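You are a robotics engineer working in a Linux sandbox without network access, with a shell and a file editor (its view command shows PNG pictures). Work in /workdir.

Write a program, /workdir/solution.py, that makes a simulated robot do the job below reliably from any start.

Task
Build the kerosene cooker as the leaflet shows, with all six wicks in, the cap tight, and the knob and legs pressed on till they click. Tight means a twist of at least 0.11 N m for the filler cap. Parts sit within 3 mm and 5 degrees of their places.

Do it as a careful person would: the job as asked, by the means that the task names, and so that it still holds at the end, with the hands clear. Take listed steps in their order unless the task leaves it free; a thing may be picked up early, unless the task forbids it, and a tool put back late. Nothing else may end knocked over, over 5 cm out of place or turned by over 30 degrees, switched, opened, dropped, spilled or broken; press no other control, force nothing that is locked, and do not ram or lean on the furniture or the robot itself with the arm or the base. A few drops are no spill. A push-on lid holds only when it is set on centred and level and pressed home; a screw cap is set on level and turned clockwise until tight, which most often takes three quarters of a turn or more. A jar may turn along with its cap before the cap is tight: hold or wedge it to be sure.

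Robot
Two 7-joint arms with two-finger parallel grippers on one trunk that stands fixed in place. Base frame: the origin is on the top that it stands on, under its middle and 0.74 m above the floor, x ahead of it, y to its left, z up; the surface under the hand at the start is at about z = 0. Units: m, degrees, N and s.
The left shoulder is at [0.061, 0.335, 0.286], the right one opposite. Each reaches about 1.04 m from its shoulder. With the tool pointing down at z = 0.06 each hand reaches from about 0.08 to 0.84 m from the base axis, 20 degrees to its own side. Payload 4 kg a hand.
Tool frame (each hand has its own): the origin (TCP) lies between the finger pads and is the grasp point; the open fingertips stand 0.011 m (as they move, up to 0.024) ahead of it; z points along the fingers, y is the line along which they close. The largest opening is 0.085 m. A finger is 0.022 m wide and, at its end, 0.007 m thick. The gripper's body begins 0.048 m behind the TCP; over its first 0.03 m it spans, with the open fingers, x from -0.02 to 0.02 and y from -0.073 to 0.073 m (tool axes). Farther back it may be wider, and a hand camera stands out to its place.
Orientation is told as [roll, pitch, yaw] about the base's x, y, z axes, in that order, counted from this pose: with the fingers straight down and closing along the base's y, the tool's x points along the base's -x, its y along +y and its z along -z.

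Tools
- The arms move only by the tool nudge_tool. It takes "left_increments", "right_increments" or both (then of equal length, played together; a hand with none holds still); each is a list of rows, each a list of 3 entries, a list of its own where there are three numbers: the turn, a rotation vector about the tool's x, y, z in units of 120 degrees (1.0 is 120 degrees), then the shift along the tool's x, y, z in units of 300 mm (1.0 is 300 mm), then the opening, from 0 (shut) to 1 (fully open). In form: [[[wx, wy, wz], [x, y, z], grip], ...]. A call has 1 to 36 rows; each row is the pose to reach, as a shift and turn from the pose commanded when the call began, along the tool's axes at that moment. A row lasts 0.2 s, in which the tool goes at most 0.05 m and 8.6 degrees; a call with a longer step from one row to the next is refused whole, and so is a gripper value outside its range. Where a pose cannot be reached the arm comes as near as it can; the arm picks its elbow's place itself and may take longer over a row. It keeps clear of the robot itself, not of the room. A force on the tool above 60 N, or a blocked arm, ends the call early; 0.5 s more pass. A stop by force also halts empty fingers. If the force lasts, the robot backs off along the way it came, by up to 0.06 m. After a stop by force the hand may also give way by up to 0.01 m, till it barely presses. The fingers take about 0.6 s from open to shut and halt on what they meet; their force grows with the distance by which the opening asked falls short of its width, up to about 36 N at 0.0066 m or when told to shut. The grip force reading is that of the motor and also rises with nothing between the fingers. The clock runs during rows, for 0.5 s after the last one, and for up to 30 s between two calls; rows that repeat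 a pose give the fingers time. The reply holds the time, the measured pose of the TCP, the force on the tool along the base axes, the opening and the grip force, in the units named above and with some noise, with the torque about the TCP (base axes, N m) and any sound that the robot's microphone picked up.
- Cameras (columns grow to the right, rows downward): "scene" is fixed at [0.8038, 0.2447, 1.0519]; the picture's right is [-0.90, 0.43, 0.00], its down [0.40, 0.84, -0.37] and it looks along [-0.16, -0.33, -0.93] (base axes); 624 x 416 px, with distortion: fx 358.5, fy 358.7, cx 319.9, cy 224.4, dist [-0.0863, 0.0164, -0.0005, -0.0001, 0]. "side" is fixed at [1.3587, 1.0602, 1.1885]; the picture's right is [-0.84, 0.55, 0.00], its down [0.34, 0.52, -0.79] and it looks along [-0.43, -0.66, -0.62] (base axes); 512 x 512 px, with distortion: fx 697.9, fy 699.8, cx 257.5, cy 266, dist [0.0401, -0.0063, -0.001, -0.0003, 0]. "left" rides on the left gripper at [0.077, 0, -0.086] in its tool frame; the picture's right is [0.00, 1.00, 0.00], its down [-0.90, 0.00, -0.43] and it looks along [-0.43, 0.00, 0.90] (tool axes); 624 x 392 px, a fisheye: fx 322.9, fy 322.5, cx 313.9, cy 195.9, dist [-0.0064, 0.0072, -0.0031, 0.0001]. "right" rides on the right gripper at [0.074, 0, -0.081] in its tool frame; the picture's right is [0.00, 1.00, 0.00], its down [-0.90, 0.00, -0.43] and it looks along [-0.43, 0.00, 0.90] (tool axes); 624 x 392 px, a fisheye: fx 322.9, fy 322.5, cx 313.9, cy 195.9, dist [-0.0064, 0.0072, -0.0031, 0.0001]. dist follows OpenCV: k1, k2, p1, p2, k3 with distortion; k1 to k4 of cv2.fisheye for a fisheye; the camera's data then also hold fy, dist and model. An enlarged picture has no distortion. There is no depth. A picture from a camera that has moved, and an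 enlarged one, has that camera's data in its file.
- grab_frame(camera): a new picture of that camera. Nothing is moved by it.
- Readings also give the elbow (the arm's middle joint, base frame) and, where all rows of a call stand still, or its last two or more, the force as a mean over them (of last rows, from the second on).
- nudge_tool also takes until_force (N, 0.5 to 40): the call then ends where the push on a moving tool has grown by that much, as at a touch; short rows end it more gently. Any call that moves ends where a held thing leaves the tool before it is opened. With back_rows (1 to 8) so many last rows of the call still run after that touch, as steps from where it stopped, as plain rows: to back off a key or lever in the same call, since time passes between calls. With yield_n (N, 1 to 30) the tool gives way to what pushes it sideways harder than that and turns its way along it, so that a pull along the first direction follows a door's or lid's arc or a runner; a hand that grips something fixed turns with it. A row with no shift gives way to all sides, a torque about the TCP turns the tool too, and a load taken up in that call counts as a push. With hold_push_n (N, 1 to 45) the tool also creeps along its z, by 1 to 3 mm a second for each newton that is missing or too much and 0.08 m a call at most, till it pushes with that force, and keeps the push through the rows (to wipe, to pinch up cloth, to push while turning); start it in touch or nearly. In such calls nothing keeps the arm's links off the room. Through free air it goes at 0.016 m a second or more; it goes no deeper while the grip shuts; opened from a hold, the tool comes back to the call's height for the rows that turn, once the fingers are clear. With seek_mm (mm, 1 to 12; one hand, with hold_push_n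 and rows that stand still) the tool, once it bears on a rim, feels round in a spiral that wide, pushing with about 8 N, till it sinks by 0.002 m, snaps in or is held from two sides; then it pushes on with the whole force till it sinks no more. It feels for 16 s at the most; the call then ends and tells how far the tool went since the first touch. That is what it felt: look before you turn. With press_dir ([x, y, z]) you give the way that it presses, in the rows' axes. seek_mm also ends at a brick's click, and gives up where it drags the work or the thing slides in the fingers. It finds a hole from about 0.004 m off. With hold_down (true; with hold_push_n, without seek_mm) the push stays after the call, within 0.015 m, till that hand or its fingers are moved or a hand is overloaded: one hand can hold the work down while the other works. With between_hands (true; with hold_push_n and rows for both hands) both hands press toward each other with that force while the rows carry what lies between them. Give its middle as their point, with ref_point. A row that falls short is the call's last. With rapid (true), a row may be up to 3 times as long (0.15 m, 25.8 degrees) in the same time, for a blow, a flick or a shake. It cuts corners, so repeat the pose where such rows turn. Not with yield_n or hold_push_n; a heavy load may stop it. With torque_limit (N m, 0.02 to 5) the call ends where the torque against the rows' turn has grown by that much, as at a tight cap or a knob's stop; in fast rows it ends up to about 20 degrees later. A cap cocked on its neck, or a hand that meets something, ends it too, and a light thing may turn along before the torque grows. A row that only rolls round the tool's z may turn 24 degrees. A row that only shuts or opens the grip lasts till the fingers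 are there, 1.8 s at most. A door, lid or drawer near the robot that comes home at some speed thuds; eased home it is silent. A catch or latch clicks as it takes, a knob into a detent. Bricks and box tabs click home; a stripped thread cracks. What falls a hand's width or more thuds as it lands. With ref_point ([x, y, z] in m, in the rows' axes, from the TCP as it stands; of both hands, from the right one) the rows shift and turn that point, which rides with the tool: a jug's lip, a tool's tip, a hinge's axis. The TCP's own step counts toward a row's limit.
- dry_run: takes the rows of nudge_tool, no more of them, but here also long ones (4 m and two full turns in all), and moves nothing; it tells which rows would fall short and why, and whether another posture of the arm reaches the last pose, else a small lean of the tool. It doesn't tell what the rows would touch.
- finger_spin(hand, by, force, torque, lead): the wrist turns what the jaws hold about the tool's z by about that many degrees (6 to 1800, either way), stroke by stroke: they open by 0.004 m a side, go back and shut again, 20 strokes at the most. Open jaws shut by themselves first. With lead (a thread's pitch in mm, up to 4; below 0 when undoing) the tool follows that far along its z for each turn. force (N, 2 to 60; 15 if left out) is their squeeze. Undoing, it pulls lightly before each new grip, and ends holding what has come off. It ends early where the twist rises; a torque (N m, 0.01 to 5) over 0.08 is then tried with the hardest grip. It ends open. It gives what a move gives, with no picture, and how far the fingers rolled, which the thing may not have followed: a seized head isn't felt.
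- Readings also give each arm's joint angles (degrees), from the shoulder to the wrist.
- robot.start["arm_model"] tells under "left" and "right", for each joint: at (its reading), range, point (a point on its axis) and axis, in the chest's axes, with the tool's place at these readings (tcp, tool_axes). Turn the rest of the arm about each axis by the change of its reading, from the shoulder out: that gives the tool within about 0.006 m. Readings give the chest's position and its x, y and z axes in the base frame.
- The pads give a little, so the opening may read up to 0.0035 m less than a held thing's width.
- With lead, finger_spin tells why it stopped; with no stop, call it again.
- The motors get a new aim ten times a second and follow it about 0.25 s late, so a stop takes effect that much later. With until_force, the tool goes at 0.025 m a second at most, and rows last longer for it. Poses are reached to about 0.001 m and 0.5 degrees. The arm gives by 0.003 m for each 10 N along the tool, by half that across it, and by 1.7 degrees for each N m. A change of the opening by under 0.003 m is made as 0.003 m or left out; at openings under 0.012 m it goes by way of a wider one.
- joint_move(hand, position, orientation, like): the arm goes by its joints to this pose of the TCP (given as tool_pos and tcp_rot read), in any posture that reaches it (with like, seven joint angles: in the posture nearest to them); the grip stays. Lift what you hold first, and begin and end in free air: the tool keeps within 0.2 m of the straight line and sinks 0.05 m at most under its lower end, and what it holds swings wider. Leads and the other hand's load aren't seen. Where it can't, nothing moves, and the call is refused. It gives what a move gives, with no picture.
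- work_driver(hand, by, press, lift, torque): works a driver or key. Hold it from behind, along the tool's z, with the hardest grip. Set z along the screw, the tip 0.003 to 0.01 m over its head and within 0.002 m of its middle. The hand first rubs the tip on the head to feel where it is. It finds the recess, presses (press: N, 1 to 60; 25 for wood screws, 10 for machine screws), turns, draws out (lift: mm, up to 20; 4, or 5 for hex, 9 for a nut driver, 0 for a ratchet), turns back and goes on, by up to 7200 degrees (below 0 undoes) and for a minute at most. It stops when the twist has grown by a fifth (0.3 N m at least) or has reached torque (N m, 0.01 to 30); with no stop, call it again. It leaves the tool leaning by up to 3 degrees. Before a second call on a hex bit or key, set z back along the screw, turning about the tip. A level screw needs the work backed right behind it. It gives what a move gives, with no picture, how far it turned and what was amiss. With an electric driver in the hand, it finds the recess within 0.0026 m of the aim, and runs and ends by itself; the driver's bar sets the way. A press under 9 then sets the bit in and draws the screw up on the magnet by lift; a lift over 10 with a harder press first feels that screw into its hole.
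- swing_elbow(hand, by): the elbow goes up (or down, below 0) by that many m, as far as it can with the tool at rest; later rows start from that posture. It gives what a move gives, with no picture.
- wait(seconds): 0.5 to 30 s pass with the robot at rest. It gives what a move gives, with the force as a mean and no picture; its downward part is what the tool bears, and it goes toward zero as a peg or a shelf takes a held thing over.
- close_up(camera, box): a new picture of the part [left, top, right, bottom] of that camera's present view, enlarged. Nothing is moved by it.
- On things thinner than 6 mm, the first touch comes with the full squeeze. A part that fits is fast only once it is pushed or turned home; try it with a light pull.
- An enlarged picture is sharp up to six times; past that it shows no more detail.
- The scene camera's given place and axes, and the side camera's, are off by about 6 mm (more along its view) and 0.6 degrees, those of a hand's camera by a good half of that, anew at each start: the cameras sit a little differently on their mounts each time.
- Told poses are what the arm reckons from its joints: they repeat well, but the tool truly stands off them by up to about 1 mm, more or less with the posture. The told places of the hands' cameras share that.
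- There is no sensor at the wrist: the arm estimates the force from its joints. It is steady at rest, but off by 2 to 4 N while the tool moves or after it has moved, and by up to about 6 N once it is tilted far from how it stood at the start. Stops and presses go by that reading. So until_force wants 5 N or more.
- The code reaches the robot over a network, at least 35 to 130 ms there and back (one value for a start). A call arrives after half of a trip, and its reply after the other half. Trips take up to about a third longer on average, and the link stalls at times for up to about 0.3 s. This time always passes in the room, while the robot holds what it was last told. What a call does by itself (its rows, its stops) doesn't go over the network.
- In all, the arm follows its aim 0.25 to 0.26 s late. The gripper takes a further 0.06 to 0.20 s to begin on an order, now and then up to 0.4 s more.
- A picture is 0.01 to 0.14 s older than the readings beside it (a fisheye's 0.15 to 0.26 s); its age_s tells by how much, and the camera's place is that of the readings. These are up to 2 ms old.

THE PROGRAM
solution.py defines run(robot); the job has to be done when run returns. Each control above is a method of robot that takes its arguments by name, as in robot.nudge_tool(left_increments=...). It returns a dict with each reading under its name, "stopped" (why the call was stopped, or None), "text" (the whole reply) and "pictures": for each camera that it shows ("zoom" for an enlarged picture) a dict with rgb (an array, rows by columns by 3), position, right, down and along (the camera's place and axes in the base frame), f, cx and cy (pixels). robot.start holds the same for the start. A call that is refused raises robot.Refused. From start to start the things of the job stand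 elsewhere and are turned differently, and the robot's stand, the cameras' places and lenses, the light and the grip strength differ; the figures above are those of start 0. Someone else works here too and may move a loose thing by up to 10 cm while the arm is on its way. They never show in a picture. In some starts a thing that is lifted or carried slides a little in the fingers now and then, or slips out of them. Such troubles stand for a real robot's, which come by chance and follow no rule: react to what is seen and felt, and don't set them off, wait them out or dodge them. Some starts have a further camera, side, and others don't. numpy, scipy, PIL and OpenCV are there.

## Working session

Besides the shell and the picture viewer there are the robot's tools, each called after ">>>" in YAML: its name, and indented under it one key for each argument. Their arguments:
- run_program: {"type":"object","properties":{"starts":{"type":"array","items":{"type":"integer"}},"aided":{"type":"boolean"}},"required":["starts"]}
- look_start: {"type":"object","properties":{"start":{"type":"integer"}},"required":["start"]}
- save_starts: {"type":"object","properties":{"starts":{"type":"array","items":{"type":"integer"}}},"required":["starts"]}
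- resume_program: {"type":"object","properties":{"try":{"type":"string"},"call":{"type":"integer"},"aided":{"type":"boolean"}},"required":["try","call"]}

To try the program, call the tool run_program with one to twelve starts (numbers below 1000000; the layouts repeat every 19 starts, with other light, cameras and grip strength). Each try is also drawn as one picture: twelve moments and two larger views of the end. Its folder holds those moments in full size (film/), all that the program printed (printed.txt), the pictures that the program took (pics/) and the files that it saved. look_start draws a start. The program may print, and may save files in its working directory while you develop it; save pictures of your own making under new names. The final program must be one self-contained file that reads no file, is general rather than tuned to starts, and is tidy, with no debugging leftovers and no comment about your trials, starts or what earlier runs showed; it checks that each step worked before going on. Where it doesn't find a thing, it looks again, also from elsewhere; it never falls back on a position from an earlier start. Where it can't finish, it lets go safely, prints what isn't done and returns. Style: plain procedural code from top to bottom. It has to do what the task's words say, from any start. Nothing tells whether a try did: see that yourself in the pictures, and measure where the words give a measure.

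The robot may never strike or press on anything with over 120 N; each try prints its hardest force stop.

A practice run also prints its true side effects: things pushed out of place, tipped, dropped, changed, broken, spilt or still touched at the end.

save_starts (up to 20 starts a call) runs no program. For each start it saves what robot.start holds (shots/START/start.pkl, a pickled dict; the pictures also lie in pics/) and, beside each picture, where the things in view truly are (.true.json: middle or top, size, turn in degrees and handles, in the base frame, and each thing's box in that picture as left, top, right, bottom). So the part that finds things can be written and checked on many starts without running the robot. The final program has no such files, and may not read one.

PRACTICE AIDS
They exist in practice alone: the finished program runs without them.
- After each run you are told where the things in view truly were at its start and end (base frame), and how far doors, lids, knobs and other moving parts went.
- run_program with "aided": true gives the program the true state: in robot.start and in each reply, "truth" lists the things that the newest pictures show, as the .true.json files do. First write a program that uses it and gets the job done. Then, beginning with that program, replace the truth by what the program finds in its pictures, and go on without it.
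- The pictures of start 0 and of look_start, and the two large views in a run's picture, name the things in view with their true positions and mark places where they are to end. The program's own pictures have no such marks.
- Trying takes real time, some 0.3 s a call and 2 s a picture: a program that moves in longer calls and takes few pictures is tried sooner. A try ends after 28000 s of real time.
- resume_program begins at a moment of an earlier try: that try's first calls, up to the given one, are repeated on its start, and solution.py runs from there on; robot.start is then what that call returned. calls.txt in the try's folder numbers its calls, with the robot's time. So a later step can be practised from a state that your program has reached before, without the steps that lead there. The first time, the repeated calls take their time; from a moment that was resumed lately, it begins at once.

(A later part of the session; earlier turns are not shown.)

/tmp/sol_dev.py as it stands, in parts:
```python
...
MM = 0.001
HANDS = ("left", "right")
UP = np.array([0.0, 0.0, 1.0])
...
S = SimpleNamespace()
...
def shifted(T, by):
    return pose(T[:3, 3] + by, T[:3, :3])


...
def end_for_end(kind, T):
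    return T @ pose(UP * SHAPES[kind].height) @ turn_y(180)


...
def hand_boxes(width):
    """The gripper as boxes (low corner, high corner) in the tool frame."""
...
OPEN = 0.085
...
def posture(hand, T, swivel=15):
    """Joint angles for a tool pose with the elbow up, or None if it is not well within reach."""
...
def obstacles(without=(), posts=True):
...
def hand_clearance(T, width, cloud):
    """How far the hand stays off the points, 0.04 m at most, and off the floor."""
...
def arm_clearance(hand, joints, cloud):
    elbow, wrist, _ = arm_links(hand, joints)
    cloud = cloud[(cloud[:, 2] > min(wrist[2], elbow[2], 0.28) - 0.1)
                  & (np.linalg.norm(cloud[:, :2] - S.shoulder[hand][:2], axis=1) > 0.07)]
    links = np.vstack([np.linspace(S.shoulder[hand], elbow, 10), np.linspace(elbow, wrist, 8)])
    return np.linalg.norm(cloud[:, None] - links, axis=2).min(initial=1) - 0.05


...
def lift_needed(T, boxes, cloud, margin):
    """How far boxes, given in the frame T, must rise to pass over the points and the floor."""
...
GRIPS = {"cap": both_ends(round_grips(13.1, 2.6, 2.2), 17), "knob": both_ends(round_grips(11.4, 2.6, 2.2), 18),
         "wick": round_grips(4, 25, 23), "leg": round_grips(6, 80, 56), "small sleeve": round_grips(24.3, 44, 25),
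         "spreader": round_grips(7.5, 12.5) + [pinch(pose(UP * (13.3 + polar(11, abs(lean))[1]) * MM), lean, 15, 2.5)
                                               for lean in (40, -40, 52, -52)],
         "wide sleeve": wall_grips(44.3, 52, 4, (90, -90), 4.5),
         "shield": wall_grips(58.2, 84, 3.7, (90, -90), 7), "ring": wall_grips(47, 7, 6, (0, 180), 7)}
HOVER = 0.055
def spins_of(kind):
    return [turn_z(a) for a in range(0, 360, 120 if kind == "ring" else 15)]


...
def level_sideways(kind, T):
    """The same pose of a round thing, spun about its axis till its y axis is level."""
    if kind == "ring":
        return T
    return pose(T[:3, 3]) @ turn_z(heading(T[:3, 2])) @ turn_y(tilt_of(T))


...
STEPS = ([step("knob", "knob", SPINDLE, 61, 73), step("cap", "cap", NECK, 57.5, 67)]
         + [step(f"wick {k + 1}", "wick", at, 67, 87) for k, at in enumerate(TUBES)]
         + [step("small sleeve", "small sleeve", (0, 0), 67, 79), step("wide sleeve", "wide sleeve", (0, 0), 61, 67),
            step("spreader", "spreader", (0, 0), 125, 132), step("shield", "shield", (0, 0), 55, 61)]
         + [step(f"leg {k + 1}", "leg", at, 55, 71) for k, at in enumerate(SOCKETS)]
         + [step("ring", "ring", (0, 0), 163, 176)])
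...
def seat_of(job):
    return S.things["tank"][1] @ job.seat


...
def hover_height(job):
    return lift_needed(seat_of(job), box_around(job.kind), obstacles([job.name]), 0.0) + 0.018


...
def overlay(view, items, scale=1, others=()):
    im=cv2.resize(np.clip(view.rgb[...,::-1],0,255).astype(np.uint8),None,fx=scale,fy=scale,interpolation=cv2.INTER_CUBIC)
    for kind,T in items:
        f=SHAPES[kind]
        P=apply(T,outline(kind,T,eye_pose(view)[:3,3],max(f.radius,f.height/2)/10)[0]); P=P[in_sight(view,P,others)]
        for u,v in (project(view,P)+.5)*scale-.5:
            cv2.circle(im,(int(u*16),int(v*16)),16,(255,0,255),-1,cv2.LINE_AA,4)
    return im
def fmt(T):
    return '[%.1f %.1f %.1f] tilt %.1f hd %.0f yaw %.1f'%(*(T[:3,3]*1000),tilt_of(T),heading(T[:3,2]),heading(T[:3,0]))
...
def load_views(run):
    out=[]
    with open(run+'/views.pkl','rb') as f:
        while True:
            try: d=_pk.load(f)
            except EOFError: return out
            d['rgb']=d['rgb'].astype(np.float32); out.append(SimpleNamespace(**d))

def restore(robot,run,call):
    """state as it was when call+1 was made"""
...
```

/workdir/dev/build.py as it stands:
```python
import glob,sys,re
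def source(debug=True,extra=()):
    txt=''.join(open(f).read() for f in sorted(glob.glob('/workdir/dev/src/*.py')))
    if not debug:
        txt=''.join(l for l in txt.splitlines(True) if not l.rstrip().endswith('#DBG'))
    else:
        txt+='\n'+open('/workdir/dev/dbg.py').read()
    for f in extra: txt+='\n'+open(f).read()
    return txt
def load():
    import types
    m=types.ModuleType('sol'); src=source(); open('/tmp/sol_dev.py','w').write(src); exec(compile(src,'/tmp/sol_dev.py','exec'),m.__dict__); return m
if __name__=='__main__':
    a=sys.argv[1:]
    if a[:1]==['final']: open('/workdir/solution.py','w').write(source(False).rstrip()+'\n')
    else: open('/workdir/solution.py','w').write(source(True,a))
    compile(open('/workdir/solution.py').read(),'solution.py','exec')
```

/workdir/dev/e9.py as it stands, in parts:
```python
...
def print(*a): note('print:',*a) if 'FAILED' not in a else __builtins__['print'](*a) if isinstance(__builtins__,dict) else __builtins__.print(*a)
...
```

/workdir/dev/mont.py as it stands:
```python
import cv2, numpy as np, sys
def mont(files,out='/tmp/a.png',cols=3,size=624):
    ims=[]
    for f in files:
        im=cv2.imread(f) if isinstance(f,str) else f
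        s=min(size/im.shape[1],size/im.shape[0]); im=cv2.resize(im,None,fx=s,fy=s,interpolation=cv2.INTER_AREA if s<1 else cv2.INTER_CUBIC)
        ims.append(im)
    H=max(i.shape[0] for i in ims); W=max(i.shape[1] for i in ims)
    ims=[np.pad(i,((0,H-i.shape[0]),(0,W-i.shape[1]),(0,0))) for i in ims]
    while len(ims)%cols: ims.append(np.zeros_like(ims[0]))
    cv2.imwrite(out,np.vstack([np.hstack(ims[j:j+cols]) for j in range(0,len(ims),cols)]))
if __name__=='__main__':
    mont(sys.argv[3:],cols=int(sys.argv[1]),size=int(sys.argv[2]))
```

>>> run_program:
  starts: [0,4,8,10,12,14]
  aided: true

```text
start 0: the program ran to its end; ended at 890 s after 398 calls; force stops 0; side effects: none; picture: runs/020_start0/film.png
truly, at the start (base frame, m): cooker tank middle [0.609, -0.059, 0.044], turned -110.0 degrees; wick middle [0.664, 0.151, 0.029], turned 86.0 degrees; wick middle [0.667, 0.191, 0.029], turned 86.0 degrees; wick middle [0.67, 0.231, 0.029], turned 86.0 degrees; wick middle [0.673, 0.271, 0.029], turned 86.0 degrees; wick middle [0.676, 0.311, 0.029], turned 86.0 degrees; wick middle [0.678, 0.351, 0.029], turned 86.0 degrees; small flame sleeve middle [0.668, -0.494, 0.042], turned 123.0 degrees; wide flame sleeve middle [0.556, -0.289, 0.047], turned 89.0 degrees; heat shield middle [0.548, -0.475, 0.059], turned 78.0 degrees; flame spreader middle [0.672, -0.368, 0.022], turned 89.0 degrees; pan ring middle [0.487, 0.218, 0.023], turned 174.0 degrees; filler cap middle [0.673, -0.254, 0.018], turned -152.0 degrees; wick knob middle [0.593, 0.34, 0.018], turned -119.0 degrees; cooker leg middle [0.448, -0.438, 0.07], turned 89.0 degrees; cooker leg middle [0.449, -0.368, 0.07], turned 89.0 degrees
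truly, at the end (base frame, m): cooker tank middle [0.607, -0.06, 0.044], turned -111.0 degrees; wick middle [0.573, -0.065, 0.087], turned 65.0 degrees; wick middle [0.595, -0.092, 0.087], turned 65.0 degrees; wick middle [0.628, -0.086, 0.087], turned 61.0 degrees; wick middle [0.64, -0.054, 0.087], turned 39.0 degrees; wick middle [0.618, -0.028, 0.087], turned 34.0 degrees; wick middle [0.586, -0.034, 0.087], turned 50.0 degrees; small flame sleeve middle [0.607, -0.06, 0.1], turned 173.0 degrees; wide flame sleeve middle [0.608, -0.06, 0.099], turned 125.0 degrees; heat shield middle [0.607, -0.059, 0.105], turned 130.0 degrees; flame spreader middle [0.607, -0.06, 0.138], turned 104.0 degrees; pan ring middle [0.599, -0.063, 0.17], turned 130.0 degrees; filler cap middle [0.528, -0.03, 0.066], turned -136.0 degrees; wick knob middle [0.621, -0.144, 0.07], turned -115.0 degrees; cooker leg middle [0.541, -0.114, 0.116], turned 114.0 degrees; cooker leg middle [0.686, -0.089, 0.116], turned 139.0 degrees
FAILED leg 3 there is no way to grip the leg 3

start 4: the program ran to its end; ended at 2490 s after 933 calls; force stops 0; side effects: none; picture: runs/020_start4/film.png
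truly, at the start (base frame, m): cooker tank middle [0.521, -0.001, 0.044], turned -88.0 degrees; wick middle [0.66, 0.193, 0.029], turned 95.0 degrees; wick middle [0.657, 0.233, 0.029], turned 95.0 degrees; wick middle [0.654, 0.273, 0.029], turned 95.0 degrees; wick middle [0.651, 0.313, 0.029], turned 95.0 degrees; wick middle [0.648, 0.353, 0.029], turned 95.0 degrees; wick middle [0.644, 0.393, 0.029], turned 95.0 degrees; small flame sleeve middle [0.593, -0.454, 0.039], turned -111.0 degrees; wide flame sleeve middle [0.572, -0.189, 0.047], turned 160.0 degrees; heat shield middle [0.477, -0.422, 0.059], turned -173.0 degrees; flame spreader middle [0.641, -0.3, 0.022], turned 8.0 degrees; pan ring middle [0.477, 0.399, 0.023], turned -46.0 degrees; filler cap middle [0.669, -0.218, 0.014], turned 155.0 degrees; wick knob middle [0.642, 0.161, 0.018], turned 17.0 degrees; cooker leg middle [0.392, -0.37, 0.07], turned 90.0 degrees; cooker leg middle [0.392, -0.3, 0.07], turned 90.0 degrees
truly, at the end (base frame, m): cooker tank middle [0.519, 0.0, 0.044], turned -89.0 degrees; wick middle [0.488, 0.017, 0.087], turned 35.0 degrees; wick middle [0.518, 0.035, 0.087], turned 60.0 degrees; wick middle [0.548, 0.018, 0.087], turned 80.0 degrees; wick middle [0.549, -0.016, 0.087], turned 101.0 degrees; wick middle [0.559, -0.052, 0.059], turned 143.0 degrees; wick middle [0.489, -0.018, 0.087], turned 35.0 degrees; small flame sleeve middle [0.519, 0.001, 0.1], turned -18.0 degrees; wide flame sleeve middle [0.519, 0.001, 0.099], turned 175.0 degrees; heat shield middle [0.519, 0.001, 0.105], turned -129.0 degrees; flame spreader middle [0.518, 0.0, 0.138], turned 12.0 degrees; pan ring middle [0.527, 0.0, 0.17], turned -88.0 degrees; filler cap middle [0.435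, -0.002, 0.066], turned -140.0 degrees; wick knob middle [0.563, -0.073, 0.07], turned -24.0 degrees; cooker leg middle [0.652, -0.255, 0.015], turned 7.0 degrees; cooker leg middle [0.604, 0.002, 0.116], turned 106.0 degrees
FAILED wick 2 no place to look from
FAILED leg 1 there is no way to grip the leg 1
FAILED leg 3 the leg 3 could not be fitted
FAILED ring the ring could not be fitted

start 8: the program ran to its end; ended at 859 s after 362 calls; force stops 0; side effects: none; picture: runs/020_start8/film.png
truly, at the start (base frame, m): cooker tank middle [0.537, 0.039, 0.044], turned 90.0 degrees; wick middle [0.676, 0.22, 0.029], turned 83.0 degrees; wick middle [0.681, 0.26, 0.029], turned 83.0 degrees; wick middle [0.686, 0.299, 0.029], turned 83.0 degrees; wick middle [0.691, 0.339, 0.029], turned 83.0 degrees; wick middle [0.695, 0.379, 0.029], turned 83.0 degrees; wick middle [0.7, 0.418, 0.029], turned 83.0 degrees; small flame sleeve middle [0.703, -0.351, 0.042], turned -104.0 degrees; wide flame sleeve middle [0.55, -0.217, 0.047], turned 91.0 degrees; heat shield middle [0.54, -0.379, 0.059], turned -167.0 degrees; flame spreader middle [0.704, -0.254, 0.022], turned 34.0 degrees; pan ring middle [0.538, 0.289, 0.023], turned 53.0 degrees; filler cap middle [0.71, -0.166, 0.018], turned -165.0 degrees; wick knob middle [0.458, 0.479, 0.018], turned -146.0 degrees; cooker leg middle [0.449, -0.345, 0.07], turned 91.0 degrees; cooker leg middle [0.448, -0.275, 0.07], turned 91.0 degrees
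truly, at the end (base frame, m): cooker tank middle [0.538, 0.038, 0.044], turned 91.0 degrees; wick middle [0.568, 0.055, 0.087], turned 69.0 degrees; wick middle [0.538, 0.072, 0.087], turned 68.0 degrees; wick middle [0.509, 0.054, 0.087], turned 69.0 degrees; wick middle [0.508, 0.021, 0.087], turned 69.0 degrees; wick middle [0.539, 0.004, 0.087], turned 69.0 degrees; wick middle [0.568, 0.022, 0.087], turned 94.0 degrees; small flame sleeve middle [0.626, -0.247, 0.034], turned -106.0 degrees; wide flame sleeve middle [0.538, 0.038, 0.099], turned 97.0 degrees; heat shield middle [0.538, 0.038, 0.105], turned -89.0 degrees; flame spreader middle [0.537, 0.038, 0.093], turned 49.0 degrees; pan ring middle [0.529, 0.037, 0.177], turned 91.0 degrees; filler cap middle [0.622, 0.039, 0.066], turned -170.0 degrees; wick knob middle [0.494, 0.112, 0.07], turned 135.0 degrees; cooker leg middle [0.58, 0.112, 0.116], turned 76.0 degrees; cooker leg middle [0.453, 0.038, 0.116], turned -144.0 degrees
FAILED small sleeve there is no way to grip the small sleeve
FAILED spreader there is no way to grip the spreader

start 10: the program ran to its end; ended at 1047 s after 467 calls; force stops 0; side effects: none; picture: runs/020_start10/film.png
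truly, at the start (base frame, m): cooker tank middle [0.552, 0.049, 0.044], turned -8.0 degrees; wick middle [0.625, 0.23, 0.029], turned 90.0 degrees; wick middle [0.625, 0.27, 0.029], turned 90.0 degrees; wick middle [0.625, 0.31, 0.029], turned 90.0 degrees; wick middle [0.625, 0.35, 0.029], turned 90.0 degrees; wick middle [0.625, 0.39, 0.029], turned 90.0 degrees; wick middle [0.625, 0.43, 0.029], turned 90.0 degrees; small flame sleeve middle [0.603, -0.368, 0.042], turned 82.0 degrees; wide flame sleeve middle [0.512, -0.178, 0.047], turned 82.0 degrees; heat shield middle [0.485, -0.324, 0.059], turned 82.0 degrees; flame spreader middle [0.61, -0.293, 0.022], turned -176.0 degrees; pan ring middle [0.498, 0.46, 0.023], turned -161.0 degrees; filler cap middle [0.658, -0.191, 0.018], turned -137.0 degrees; wick knob middle [0.684, 0.387, 0.011], turned 88.0 degrees; cooker leg middle [0.386, -0.312, 0.07], turned 82.0 degrees; cooker leg middle [0.396, -0.243, 0.07], turned 82.0 degrees
truly, at the end (base frame, m): cooker tank middle [0.544, 0.046, 0.044], turned -13.0 degrees; wick middle [0.555, 0.014, 0.087], turned 47.0 degrees; wick middle [0.577, 0.038, 0.087], turned 47.0 degrees; wick middle [0.568, 0.071, 0.087], turned 47.0 degrees; wick middle [0.534, 0.078, 0.087], turned 47.0 degrees; wick middle [0.559, 0.17, 0.004], turned 0.0 degrees; wick middle [0.521, 0.02, 0.087], turned 77.0 degrees; small flame sleeve middle [0.543, 0.047, 0.1], turned 140.0 degrees; wide flame sleeve middle [0.545, 0.046, 0.099], turned 67.0 degrees; heat shield middle [0.544, 0.045, 0.105], turned 115.0 degrees; flame spreader middle [0.544, 0.047, 0.138], turned -111.0 degrees; pan ring middle [0.534, 0.043, 0.168], turned 108.0 degrees; filler cap middle [0.526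, -0.036, 0.066], turned -104.0 degrees; wick knob middle [0.625, 0.072, 0.07], turned 8.0 degrees; cooker leg middle [0.607, -0.011, 0.116], turned 9.0 degrees; cooker leg middle [0.562, 0.129, 0.116], turned 164.0 degrees
FAILED wick 5 there is no way to grip the wick 5
FAILED leg 3 there is no way to grip the leg 3

start 12: the program ran to its end; ended at 1150 s after 526 calls; force stops 0; side effects: none; picture: runs/020_start12/film.png
truly, at the start (base frame, m): cooker tank middle [0.502, -0.024, 0.044], turned 92.0 degrees; wick middle [0.649, 0.193, 0.029], turned 91.0 degrees; wick middle [0.648, 0.233, 0.029], turned 91.0 degrees; wick middle [0.647, 0.273, 0.029], turned 91.0 degrees; wick middle [0.646, 0.313, 0.029], turned 91.0 degrees; wick middle [0.645, 0.353, 0.029], turned 91.0 degrees; wick middle [0.644, 0.393, 0.029], turned 91.0 degrees; small flame sleeve middle [0.616, -0.331, 0.042], turned 162.0 degrees; wide flame sleeve middle [0.494, -0.213, 0.047], turned 91.0 degrees; heat shield middle [0.599, -0.447, 0.057], turned 90.0 degrees; flame spreader middle [0.615, -0.238, 0.022], turned 126.0 degrees; pan ring middle [0.489, 0.231, 0.023], turned 118.0 degrees; filler cap middle [0.392, -0.18, 0.018], turned -40.0 degrees; wick knob middle [0.58, 0.428, 0.018], turned -15.0 degrees; cooker leg middle [0.39, -0.365, 0.07], turned 91.0 degrees; cooker leg middle [0.389, -0.295, 0.07], turned 91.0 degrees
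truly, at the end (base frame, m): cooker tank middle [0.498, -0.021, 0.044], turned 93.0 degrees; wick middle [0.528, -0.036, 0.087], turned 65.0 degrees; wick middle [0.501, -0.056, 0.087], turned 50.0 degrees; wick middle [0.469, -0.04, 0.087], turned 50.0 degrees; wick middle [0.468, -0.006, 0.087], turned 51.0 degrees; wick middle [0.496, 0.012, 0.087], turned 49.0 degrees; wick middle [0.527, -0.002, 0.087], turned 61.0 degrees; small flame sleeve middle [0.499, -0.022, 0.1], turned -155.0 degrees; wide flame sleeve middle [0.498, -0.02, 0.099], turned 106.0 degrees; heat shield middle [0.499, -0.021, 0.105], turned 87.0 degrees; flame spreader middle [0.498, -0.021, 0.138], turned 162.0 degrees; pan ring middle [0.491, -0.022, 0.17], turned 93.0 degrees; filler cap middle [0.582, -0.016, 0.066], turned -7.0 degrees; wick knob middle [0.451, 0.05, 0.07], turned -60.0 degrees; cooker leg middle [0.536, -0.318, 0.015], turned 1.0 degrees; cooker leg middle [0.413, -0.026, 0.116], turned 153.0 degrees
FAILED leg 1 there is no way to grip the leg 1
FAILED leg 3 the leg 3 could not be fitted

start 14: the program ran to its end; ended at 976 s after 414 calls; force stops 0; side effects: none; picture: runs/020_start14/film.png
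truly, at the start (base frame, m): cooker tank middle [0.487, -0.022, 0.044], turned -179.0 degrees; wick middle [0.637, 0.203, 0.029], turned 97.0 degrees; wick middle [0.632, 0.243, 0.029], turned 97.0 degrees; wick middle [0.626, 0.283, 0.029], turned 97.0 degrees; wick middle [0.621, 0.322, 0.029], turned 97.0 degrees; wick middle [0.616, 0.362, 0.029], turned 97.0 degrees; wick middle [0.611, 0.402, 0.029], turned 97.0 degrees; small flame sleeve middle [0.612, -0.422, 0.042], turned -87.0 degrees; wide flame sleeve middle [0.521, -0.245, 0.047], turned -158.0 degrees; heat shield middle [0.505, -0.388, 0.059], turned 94.0 degrees; flame spreader middle [0.641, -0.304, 0.022], turned -6.0 degrees; pan ring middle [0.457, 0.254, 0.023], turned 92.0 degrees; filler cap middle [0.383, -0.213, 0.018], turned -63.0 degrees; wick knob middle [0.67, 0.408, 0.012], turned -87.0 degrees; cooker leg middle [0.406, -0.397, 0.07], turned 94.0 degrees; cooker leg middle [0.401, -0.328, 0.07], turned 94.0 degrees
truly, at the end (base frame, m): cooker tank middle [0.483, -0.022, 0.044], turned -178.0 degrees; wick middle [0.499, 0.008, 0.087], turned 86.0 degrees; wick middle [0.518, -0.021, 0.087], turned 57.0 degrees; wick middle [0.502, -0.052, 0.087], turned 40.0 degrees; wick middle [0.468, -0.053, 0.087], turned 25.0 degrees; wick middle [0.45, -0.025, 0.087], turned 25.0 degrees; wick middle [0.465, 0.006, 0.087], turned 9.0 degrees; small flame sleeve middle [0.642, -0.503, 0.025], turned 27.0 degrees; wide flame sleeve middle [0.483, -0.022, 0.099], turned -149.0 degrees; heat shield middle [0.484, -0.021, 0.105], turned 84.0 degrees; flame spreader middle [0.486, -0.022, 0.093], turned 8.0 degrees; pan ring middle [0.476, -0.018, 0.177], turned 63.0 degrees; filler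 cap middle [0.48, 0.061, 0.066], turned -13.0 degrees; wick knob middle [0.412, -0.068, 0.07], turned 1.0 degrees; cooker leg middle [0.555, 0.023, 0.116], turned 66.0 degrees; cooker leg middle [0.487, -0.107, 0.116], turned 82.0 degrees
FAILED small sleeve there is no way to grip the small sleeve
FAILED spreader there is no way to grip the spreader
```

```bash
cd /workdir/dev; cat > drops.py <<'EOF'
import sys,re,glob
# one line per DROP: what followed
for f in sorted(glob.glob('/workdir/runs/%s_*/notes.txt'%sys.argv[1])):
    L=open(f).read().split('\n'); print(f.split('/')[3])
    for i,l in enumerate(L):
        m=re.match(r'\[(\d+) t(\d+) r\d+ v(\d+)\] DROP (.*?) (\d+) (\d+) (\[.*\])',l)
        if not m: continue
        name=m[4]; ev=[]; last=None; res='ok'
        for k in L[i+1:]:
            b=k.split('] ',1)[-1]
            if b.startswith('DROP') or b.startswith('end') or (b.startswith('take') and not b.startswith('take '+name)): break
            if b.startswith('FAILED'): res=b; break
            t=re.match(r'\[(\d+) t(\d+) r\d+ v(\d+)',k)
            if b.startswith('examine'): ev.append('v%s ex '%t[3]+re.sub(r' yaw.*','',b[len('examine '+name):]))
            elif b.startswith('set aside'): ev.append('aside')
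            elif b.startswith('take'): ev.append('take'+b[len('take '+name):].split(' cost')[0])
            elif b.startswith('again') and 'not where' not in b and 'new grip' not in b: ev.append(b[7:].replace(name,'')[:28])
            elif b.startswith('dropped') and ev: ev.append('dropped')
        if res=='ok' and len(sys.argv)>2: continue
        print('  c%s %s %s/%s %s => %s | %s'%(m[1],name,m[5],m[6],m[7],' ; '.join(ev)[:330],res[:60]))
EOF
python3 drops.py 020
```

```text
020_start0
  c106 wick 3 11/16 [634.6 -47.0 103.6] => v33 ex  0.407 0.751 [633.3 -40.2 67.5] tilt 0.4 hd -51 ; take right lean 0 True | ok
  c139 wick 4 7/16 [654.1 84.2 65.6] => v42 ex  0.623 0.688 [656.4 92.6 -0.1] tilt 0.1 hd 169 ; take left lean 15 True | ok
  c170 wick 5 2/17 [669.4 268.0 41.0] => v51 ex  0.637 0.749 [673.4 289.9 9.0] tilt 0.2 hd 137 ; take left lean 0 True | ok
  c259 shield 9/18 [587.9 -255.7 119.1] => v76 ex  0.92 0.869 [574.2 -259.4 9.5] tilt 0.3 hd -71 ; take right lean 0 True | ok
  c310 leg 2 5/22 [526.0 -275.7 31.6] => v89 ex  0.634 0.518 [625.8 -228.1 15.0] tilt 90.0 hd -153 ; take right lean 61 True | ok
  c347 leg 3 15/21 [585.9 10.3 172.0] => v98 ex  0.636 0.531 [595.7 64.0 5.9] tilt 89.9 hd 152 ; v100 ex  0.636 0.537 [594.8 63.6 5.8] tilt 89.8 hd 152 | FAILED leg 3 there is no way to grip the leg 3
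  c370 ring 14/16 [605.1 -60.1 192.9] => v105 ex  0.697 0.758 [601.6 -37.4 155.1] tilt 6.8 hd 86 ; take right lean 0 True | ok
020_start10
  c43 knob 10/12 [495.7 287.7 40.5] => v20 ex  0.584 0.572 [501.7 279.5 20.4] tilt 89.7 hd 0 ; v23 ex  0.598 0.587 [501.4 278.9 20.4] tilt 89.7 hd 0 ; aside ; take left lean 61 True ; take left lean 0 True | ok
  c188 wick 5 9/19 [556.2 185.9 81.5] => v59 ex  0.711 0.803 [560.5 190.4 3.8] tilt 90.1 hd -91 ; v61 ex  0.707 0.807 [560.6 190.3 3.8] tilt 90.1 hd -91 | FAILED wick 5 there is no way to grip the wick 5
  c209 wick 6 6/21 [586.2 275.8 27.6] => v66 ex  0.602 0.704 [592.1 285.7 8.9] tilt 0.3 hd -142 ; take left lean 0 True | ok
  c242 small sleeve 11/21 [568.8 -126.4 100.1] => v75 ex  0.615 0.747 [584.0 -118.9 6.6] tilt 15.4 hd 82 ; take right lean 0 True | ok
  c301 shield 4/19 [487.7 -314.7 138.4] => v92 ex  1.004 0.905 [481.9 -296.7 8.9] tilt 0.0 hd -31 ; take right lean 0 True | ok
  c353 leg 2 21/25 [562.3 128.7 113.2] => v105 ex  0.694 0.846 [564.0 130.0 55.0] tilt 0.2 hd -120 ; take left lean 0 True | ok
  c393 leg 3 9/16 [456.5 -2.4 170.6] => v114 ex  0.549 0.51 [328.2 -39.2 6.0] tilt 89.9 hd 21 ; v116 ex  0.568 0.47 [330.9 -40.8 6.0] tilt 89.8 hd 22 ; aside ; take right lean 90 True ; v121 ex  0.528 0.546 [328.9 -39.0 6.0] tilt 89.9 hd 21 ; v123 ex  0.585 0.513 [442.9 4.3 5.9] tilt 89.9 hd -159 ; aside ; take right lean 90 True ; v128 ex  0.442 0.6 [440.3 7.6 6.1] t | FAILED leg 3 there is no way to grip the leg 3
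020_start12
  c38 knob 9/18 [507.1 203.4 52.1] => v17 ex  0.764 0.64 [515.1 224.3 9.0] tilt 0.1 hd 16 ; take left lean 0 True | ok
  c201 wide sleeve 10/13 [498.6 -30.2 149.4] => v60 ex  0.658 0.888 [500.1 -19.7 61.0] tilt 0.5 hd -145 ; take right lean 0 True | ok
  c233 spreader 12/14 [498.1 -20.7 148.8] => v69 ex  0.623 0.84 [500.0 -21.8 124.3] tilt 0.1 hd -123 ; take right lean 0 True | ok
  c264 shield 6/21 [558.8 -281.4 33.9] => v78 ex  0.861 0.84 [567.8 -301.3 8.8] tilt 0.4 hd -174 ; take right lean 0 True | ok
  c296 leg 1 12/20 [515.9 13.2 170.2] => v87 ex  0.65 0.594 [615.1 245.1 15.3] tilt 90.3 hd -108 ; v89 ex  0.661 0.608 [578.3 129.6 14.9] tilt 90.0 hd 73 | FAILED leg 1 there is no way to grip the leg 1
  c334 leg 3 10/20 [497.7 -179.0 102.7] => v98 ex  0.532 0.739 [495.2 -186.2 12.8] tilt 52.6 hd 87 ; v100 ex  0.565 0.78 [495.1 -186.5 12.9] tilt 52.7 hd 86 ; aside ; take right lean 90 True ; take right lean 56 True ; the  lies otherwise than pla ; take right lean 50 True ; v108 ex  0.528 0.639 [539.2 -379.4 15.0] tilt 90.0 hd 90 ; take right lean 56 True ; the  lies ot | FAILED leg 3 the leg 3 could not be fitted
  c432 ring 2/16 [496.2 236.6 89.1] => v135 ex  0.814 0.813 [494.9 236.9 9.5] tilt 0.2 hd 136 ; take left lean 0 True ; the  does not sit right ; take right lean 0 True ; the  does not sit right ; take right lean 0 True ; the  does not sit right ; take right lean 0 True ; the  does not sit right ; take right lean 0 True | ok
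020_start14
  c45 knob 8/10 [519.6 388.0 40.5] => v20 ex  0.656 0.627 [518.5 387.1 20.6] tilt 89.8 hd 1 ; v23 ex  0.646 0.623 [518.9 387.3 20.5] tilt 89.7 hd 1 ; aside ; take left lean 61 True ; take left lean 0 True | ok
  c103 cap 15/17 [486.6 62.9 83.3] => v35 ex  0.682 0.651 [484.6 61.1 56.1] tilt 2.2 hd 53 ; take right lean 0 True | ok
  c213 wick 6 1/14 [622.1 183.5 41.0] => v64 ex  0.605 0.679 [624.1 185.5 9.0] tilt 0.1 hd 154 ; take left lean 0 True | ok
  c246 small sleeve 4/22 [606.7 -401.9 125.0] => v75 ex  0.566 0.715 [656.0 -531.4 25.1] tilt 90.0 hd 117 ; v77 ex  0.579 0.727 [656.1 -531.0 24.8] tilt 89.9 hd 117 | FAILED small sleeve there is no way to grip the small sleeve
  c271 wide sleeve 7/15 [506.4 -158.4 112.9] => v82 ex  0.7 0.902 [499.6 -173.8 9.6] tilt 3.4 hd 95 ; take right lean 0 True | ok
  c302 spreader 14/18 [482.8 -22.2 147.1] => v91 ex  0.614 0.805 [485.4 -21.8 79.7] tilt 1.8 hd -175 ; v93 ex  0.605 0.805 [485.3 -21.8 79.7] tilt 1.8 hd -173 | FAILED spreader there is no way to grip the spreader
  c387 ring 6/17 [469.8 198.3 171.6] => v114 ex  0.813 0.799 [470.1 212.9 9.3] tilt 0.0 hd 103 ; take right lean 0 True | ok
020_start4
  c113 wick 2 17/21 [520.6 -33.1 103.5] => v36 ex  0.122 0.116 [492.6 0.7 71.5] tilt 90.0 hd -65 ; v38 ex  0.148 0.192 [502.2 7.1 79.5] tilt 0.1 hd 28 ; v42 ex  0.12 0.135 [499.1 -3.7 79.5] tilt 0.1 hd 18 ; v44 ex  0.072 0.248 [511.4 27.1 86.5] tilt 20.0 hd -157 ; v48 ex  0.2 0.559 [544.0 -59.6 58.6] tilt 66.3 hd 110 ; v52 ex  0.089 0.2 [317.5 194.1 0.4] tilt 17.7 hd 151 | FAILED wick 2 no place to look from
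  c206 wick 4 14/16 [548.5 18.3 85.5] => v67 ex  0.402 0.667 [548.5 17.6 67.6] tilt 0.1 hd 88 ; take left lean 0 True | ok
  c251 wick 6 5/14 [578.5 107.9 85.1] => v80 ex  0.611 0.621 [582.0 109.0 0.2] tilt 0.2 hd 86 ; take left lean 0 True | ok
  c579 shield 17/21 [515.6 -29.7 167.3] => v167 ex  0.912 0.842 [508.4 -228.8 8.7] tilt 0.1 hd -99 ; take right lean 0 True | ok
  c626 leg 1 6/11 [457.8 -110.1 87.8] => v178 ex  0.691 0.6 [315.1 -153.9 6.1] tilt 90.2 hd 88 ; v180 ex  0.692 0.565 [315.1 -154.1 6.0] tilt 90.1 hd 88 | FAILED leg 1 there is no way to grip the leg 1
  c648 leg 2 7/22 [474.7 -179.1 71.7] => v185 ex  0.441 0.593 [459.6 -198.2 14.0] tilt 67.7 hd 82 ; take right lean 61 True ; the  lies otherwise than pla ; take right lean 50 True ; v197 ex  0.641 0.597 [715.4 -132.1 6.1] tilt 90.3 hd 102 ; take left lean 61 True | ok
  c729 leg 3 2/24 [398.4 -334.1 50.3] => v206 ex  0.229 0.421 [318.0 -43.6 17.2] tilt 84.8 hd -90 ; v208 ex  -0.011 0.327 [318.3 -68.0 5.5] tilt 73.4 hd -89 ; v212 ex  0.637 0.586 [658.0 -313.8 15.2] tilt 90.2 hd 97 ; take right lean 50 True ; v217 ex  0.625 0.533 [659.8 -315.6 14.9] tilt 90.0 hd 97 ; take right lean 50 True ; v222 ex  0.621 0.52 [659.9 -315.4 14.9] ti | FAILED leg 3 the leg 3 could not be fitted
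  c842 ring 19/21 [518.5 0.8 192.5] => v258 ex  0.632 0.804 [518.6 1.1 156.9] tilt 6.6 hd 141 ; take right lean 0 True ; the  does not sit right ; take right lean 0 True ; the  does not sit right ; take left lean 0 True ; the  does not sit right ; take left lean 0 True ; the arm did not get there ; take right lean 0 True ; the arm did not get there ; take left lean 0 | FAILED ring the ring could not be fitted
020_start8
  c58 cap 7/12 [646.4 -17.0 80.0] => v21 ex  0.888 0.842 [648.7 -23.2 -0.0] tilt 0.2 hd 45 ; take right lean 0 True | ok
  c181 small sleeve 5/20 [654.2 -235.8 66.3] => v54 ex  0.612 0.806 [657.5 -257.0 33.3] tilt 90.0 hd 164 ; v56 ex  0.626 0.814 [657.4 -257.2 33.5] tilt 90.0 hd 164 | FAILED small sleeve there is no way to grip the small sleeve
  c280 leg 2 3/23 [448.5 -275.3 119.3] => v85 ex  0.709 0.704 [306.9 -293.0 5.7] tilt 83.7 hd -23 ; take left lean 61 True | ok
  c316 leg 3 9/12 [574.7 -43.1 90.8] => v94 ex  0.764 0.857 [571.0 -50.2 55.1] tilt 0.0 hd 179 ; take right lean 0 True | ok
```

```bash
cd /workdir/dev; cat > why.py <<'EOF'
import build,sys,time,pickle,collections; M=build.load(); globals().update(M.__dict__)
M.note=lambda *a: None
def load(run,call):
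    st=pickle.load(open('/workdir/shots/%d/start.pkl'%(int(run.split('start')[1])%19),'rb'))
    restore(SimpleNamespace(start=st),run,call); del S.robot
def reasons(hand,tools,width,cloud,above):
    c=collections.Counter()
    for T in tools:
        if abs(T[2,1])>=.2 or T[2,2]>=-.45: continue
        j=posture(hand,T)
        if j is None or posture(hand,shifted(T,UP*above)) is None: c['reach']+=1; continue
        gap,floor=hand_clearance(T,width,cloud)
        if floor<.8*MM: c['floor%.0f'%(floor/MM)]+=1
        elif gap<1.2*MM: c['gap']+=1
        elif arm_clearance(hand,j,cloud)<.015: c['arm']+=1
        elif lift_needed(T,hand_boxes(width),cloud[cloud[:,2]>T[2,3]-.01],.7*MM)>0: c['over']+=1
        else: c['OK']+=1
    return dict(c)
def why(name):
    kind,T=S.things[name]; cloud=obstacles([name]); job=[j for j in STEPS if j.name==name][0]
    print(name,fmt(T),'tank',fmt(S.things['tank'][1]))
    ends=[T,end_for_end(kind,T)] if kind=='wick' else [T]
    starts=[level_sideways(kind,e)@s for e in ends for s in spins_of(kind)]
    for g in GRIPS[kind]:
        out=[]
        for h in HANDS:
            p=reasons(h,[s@g.tool for s in starts],min(g.thickness+.007,OPEN),cloud,HOVER)
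            if p: out.append('%s pick %s place %s'%(h[0],p,reasons(h,[seat_of(job)@s@g.tool for s in spins_of(kind)],g.release,cloud,hover_height(job))))
        if out: print('  lean',g.lean,g.from_top,' | '.join(out))
if __name__=='__main__':
    import re
    for a in sys.argv[1:]:
        run,name=a.split(':'); name=name.replace('_',' ')
        call=[int(l[1:].split()[0]) for l in open('/workdir/runs/'+run+'/notes.txt') if 'FAILED '+name in l][0]
        load(run,call); why(name)
EOF
python3 why.py 020_start0:leg_3 020_start10:wick_5 020_start10:leg_3 020_start12:leg_1 020_start14:small_sleeve 020_start4:leg_1 020_start8:small_sleeve 2>&1 | cut -c1-230
```

```text
(no output)
```

```bash
cd /workdir/dev; python3 why.py 020_start0:leg_3; echo rc $?; grep -n "__name__" why.py rnd.py; python3 -c "
import build; M=build.load(); print(M.__name__)"
```

```text
rc 0
why.py:30:if __name__=='__main__':
rnd.py:55:if __name__=='__main__':
sol
```

```bash
cd /workdir/dev; sed -i "s/^if __name__=='__main__':/if sys.argv[0].endswith('why.py'):/" why.py; sed -i "s/^if __name__=='__main__':/if sys.argv[0].endswith('rnd.py'):/" rnd.py; python3 why.py 020_start0:leg_3 020_start10:wick_5 020_start10:leg_3 020_start12:leg_1 020_start14:small_sleeve 020_start4:leg_1 020_start8:small_sleeve 2>&1 | cut -c1-200
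```

```text
leg 3 [594.8 63.6 5.8] tilt 89.8 hd 152 yaw 152.4 tank [605.1 -60.1 0.9] tilt 0.0 hd 0 yaw 159.0
  lean 28 True l pick {'reach': 1} place {'OK': 12, 'gap': 4, 'reach': 8} | r pick {'floor-44': 1} place {'OK': 9, 'gap': 5, 'reach': 10}
  lean -28 True l pick {'reach': 1} place {'reach': 9, 'OK': 11, 'gap': 4} | r pick {'floor-13': 1} place {'reach': 12, 'OK': 9, 'gap': 3}
  lean 50 True l pick {'reach': 1} place {'OK': 7, 'gap': 5, 'reach': 12} | r pick {'over': 1} place {'OK': 4, 'gap': 7, 'reach': 13}
  lean 56 True l pick {'over': 1} place {'OK': 7, 'gap': 4, 'reach': 13} | r pick {'over': 1} place {'OK': 4, 'gap': 6, 'reach': 14}
  lean 61 True l pick {'over': 1} place {'reach': 15, 'OK': 5, 'gap': 4} | r pick {'over': 1} place {'OK': 4, 'gap': 4, 'reach': 16}
  lean 90 True l pick {'reach': 1} place {} | r pick {'over': 1} place {}
wick 5 [560.6 190.3 3.8] tilt 90.1 hd -91 yaw 89.4 tank [545.1 46.4 -0.1] tilt 0.0 hd 0 yaw -102.7
  lean 28 True l pick {'floor-105': 1, 'floor-46': 1} place {'OK': 19, 'reach': 5} | r pick {'floor-105': 1, 'reach': 1} place {'OK': 18, 'reach': 6}
  lean -28 True l pick {'floor-76': 1, 'floor-7': 1} place {'OK': 23, 'reach': 1} | r pick {'floor-76': 1, 'reach': 1} place {'reach': 6, 'OK': 18}
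  lean 50 True l pick {'floor-47': 1, 'gap': 1} place {'arm': 1, 'reach': 12, 'gap': 4, 'OK': 7} | r pick {'floor-47': 1, 'reach': 1} place {'OK': 12, 'reach': 12}
  lean 56 True l pick {'floor-54': 1, 'gap': 1} place {'arm': 2, 'reach': 14, 'gap': 4, 'OK': 4} | r pick {'floor-54': 1, 'reach': 1} place {'reach': 14, 'OK': 9, 'arm': 1}
  lean 61 True l pick {'floor-54': 1, 'gap': 1} place {'reach': 17, 'gap': 4, 'OK': 2, 'arm': 1} | r pick {'floor-54': 1, 'reach': 1} place {'reach': 15, 'gap': 4, 'arm': 2, 'OK': 3}
  lean 90 True l pick {'floor-54': 1, 'floor-8': 1} place {} | r pick {'floor-54': 1, 'reach': 1} place {}
leg 3 [342.0 -35.8 6.1] tilt 90.1 hd 22 yaw -158.2 tank [544.7 46.6 -0.4] tilt 0.0 hd 0 yaw -102.7
  lean 28 True l pick {'floor-115': 1} place {'OK': 15, 'reach': 4, 'gap': 5} | r pick {'reach': 1} place {'OK': 14, 'gap': 6, 'reach': 4}
  lean -28 True l pick {'floor-62': 1} place {'gap': 8, 'OK': 15, 'reach': 1} | r pick {'reach': 1} place {'gap': 6, 'OK': 13, 'reach': 5}
  lean 50 True l pick {'floor-58': 1} place {'arm': 1, 'reach': 12, 'gap': 5, 'OK': 6} | r pick {'floor-58': 1} place {'OK': 9, 'gap': 4, 'reach': 11}
  lean 56 True l pick {'floor-32': 1} place {'reach': 15, 'gap': 5, 'arm': 1, 'OK': 3} | r pick {'floor-32': 1} place {'reach': 14, 'OK': 5, 'gap': 4, 'arm': 1}
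  lean 61 True l pick {'floor-21': 1} place {'reach': 16, 'gap': 6, 'OK': 1, 'arm': 1} | r pick {'floor-21': 1} place {'reach': 16, 'OK': 3, 'gap': 5}
  lean 90 True l pick {'gap': 1} place {} | r pick {'gap': 1} place {}
leg 1 [613.3 245.4 15.0] tilt 90.0 hd -107 yaw -106.8 tank [499.8 -19.8 -0.8] tilt 0.0 hd 0 yaw 2.7
  lean 28 True l pick {'floor-82': 1} place {'reach': 5, 'OK': 13, 'gap': 6} | r pick {'floor-82': 1} place {'reach': 9, 'OK': 7, 'gap': 8}
  lean -28 True l pick {'floor-41': 1} place {'gap': 6, 'OK': 12, 'reach': 6} | r pick {'reach': 1} place {'gap': 8, 'reach': 10, 'OK': 6}
  lean 50 True l pick {'floor-24': 1} place {'reach': 11, 'OK': 5, 'gap': 8} | r pick {'floor-24': 1} place {'reach': 12, 'arm': 1, 'gap': 11}
  lean 56 True l pick {'floor-10': 1} place {'reach': 14, 'OK': 5, 'gap': 5} | r pick {'floor-10': 1} place {'reach': 12, 'arm': 1, 'OK': 1, 'gap': 10}
  lean 61 True l pick {'gap': 1} place {'reach': 16, 'OK': 4, 'gap': 4} | r pick {'gap': 1} place {'reach': 17, 'OK': 1, 'gap': 6}
  lean 90 True l pick {'gap': 1} place {} | r pick {'reach': 1} place {}
small sleeve [656.1 -531.0 24.8] tilt 89.9 hd 117 yaw 117.2 tank [483.1 -22.5 -0.4] tilt 0.0 hd 0 yaw 92.4
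  lean 28 True l pick {'reach': 1} place {'OK': 18, 'arm': 2, 'reach': 4} | r pick {'floor-28': 1} place {'OK': 19, 'reach': 5}
  lean -28 True l pick {'reach': 1} place {'arm': 3, 'reach': 4, 'OK': 17} | r pick {'reach': 1} place {'OK': 23, 'reach': 1}
  lean 50 True l pick {'reach': 1} place {'gap': 12, 'reach': 12} | r pick {'gap': 1} place {'reach': 12, 'gap': 12}
  lean 56 True l pick {'reach': 1} place {'gap': 10, 'reach': 14} | r pick {'gap': 1} place {'reach': 14, 'gap': 10}
  lean 61 True l pick {'reach': 1} place {'reach': 16, 'gap': 8} | r pick {'gap': 1} place {'reach': 17, 'gap': 7}
  lean 90 True l pick {'reach': 1} place {} | r pick {'OK': 1} place {}
  lean -33 True l pick {'reach': 1} place {'gap': 18, 'reach': 6} | r pick {'gap': 1} place {'gap': 18, 'reach': 6}
  lean -40 True l pick {'reach': 1} place {'reach': 8, 'gap': 16} | r pick {'gap': 1} place {'gap': 16, 'reach': 8}
leg 1 [315.1 -154.1 6.0] tilt 90.1 hd 88 yaw -92.3 tank [518.6 0.1 -0.3] tilt 0.0 hd 0 yaw -178.9
  lean 28 True l pick {'floor-36': 1} place {'OK': 11, 'reach': 7, 'gap': 6} | r pick {'floor-36': 1} place {'OK': 14, 'gap': 6, 'reach': 4}
  lean -28 True l pick {'reach': 1} place {'reach': 8, 'gap': 5, 'OK': 11} | r pick {'reach': 1} place {'gap': 8, 'OK': 15, 'reach': 1}
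  lean 50 True l pick {'gap': 1} place {'OK': 5, 'reach': 12, 'gap': 7} | r pick {'gap': 1} place {'OK': 5, 'reach': 12, 'gap': 7}
  lean 56 True l pick {'reach': 1} place {'OK': 5, 'reach': 13, 'gap': 6} | r pick {'gap': 1} place {'reach': 15, 'OK': 4, 'gap': 5}
  lean 61 True l pick {'reach': 1} place {'gap': 6, 'OK': 2, 'reach': 16} | r pick {'gap': 1} place {'reach': 17, 'OK': 4, 'gap': 3}
  lean 90 True l pick {'reach': 1} place {} | r pick {'gap': 1} place {}
small sleeve [595.0 -239.2 33.5] tilt 90.0 hd -16 yaw -16.1 tank [537.0 38.5 0.0] tilt 0.0 hd 0 yaw 0.5
  lean 28 True l pick {'reach': 1} place {'reach': 5, 'OK': 19} | r pick {'reach': 1} place {'reach': 8, 'OK': 16}
  lean -28 True l pick {'reach': 1} place {'OK': 18, 'reach': 6} | r pick {'reach': 1} place {'OK': 15, 'reach': 9}
  lean 50 True l pick {'reach': 1} place {'reach': 12, 'gap': 12} | r pick {'reach': 1} place {'reach': 12, 'gap': 12}
  lean 56 True l pick {'reach': 1} place {'reach': 15, 'gap': 9} | r pick {'reach': 1} place {'reach': 13, 'gap': 11}
  lean 61 True l pick {'reach': 1} place {'reach': 16, 'gap': 8} | r pick {'reach': 1} place {'reach': 15, 'gap': 9}
  lean 90 True l pick {'reach': 1} place {} | r pick {'OK': 1} place {}
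  lean -33 True l pick {'reach': 1} place {'gap': 16, 'reach': 8} | r pick {'reach': 1} place {'gap': 14, 'reach': 10}
  lean -40 True l pick {'reach': 1} place {'gap': 15, 'reach': 9} | r pick {'reach': 1} place {'gap': 13, 'reach': 11}
```

```bash
cd /workdir/dev; python3 - <<'EOF'
from mont import mont
import build; globals().update({k:v for k,v in build.load().__dict__.items() if k!='__name__'})
ims=[]
for r,i in (('0',96),('10',57),('10',127),('12',88),('14',76),('4',179),('8',55),('4',47)):
    V=load_views('/workdir/runs/020_start'+r); im=overlay(V[i],[]) if not S.__dict__.update(mount_error=V[i].mount_error) else 0; cv2.putText(im,'%s v%d'%(r,i),(5,25),0,.9,(0,0,255),2); ims.append(im)
mont(ims,cols=4,size=450)
EOF
```

```text
(no output)
```

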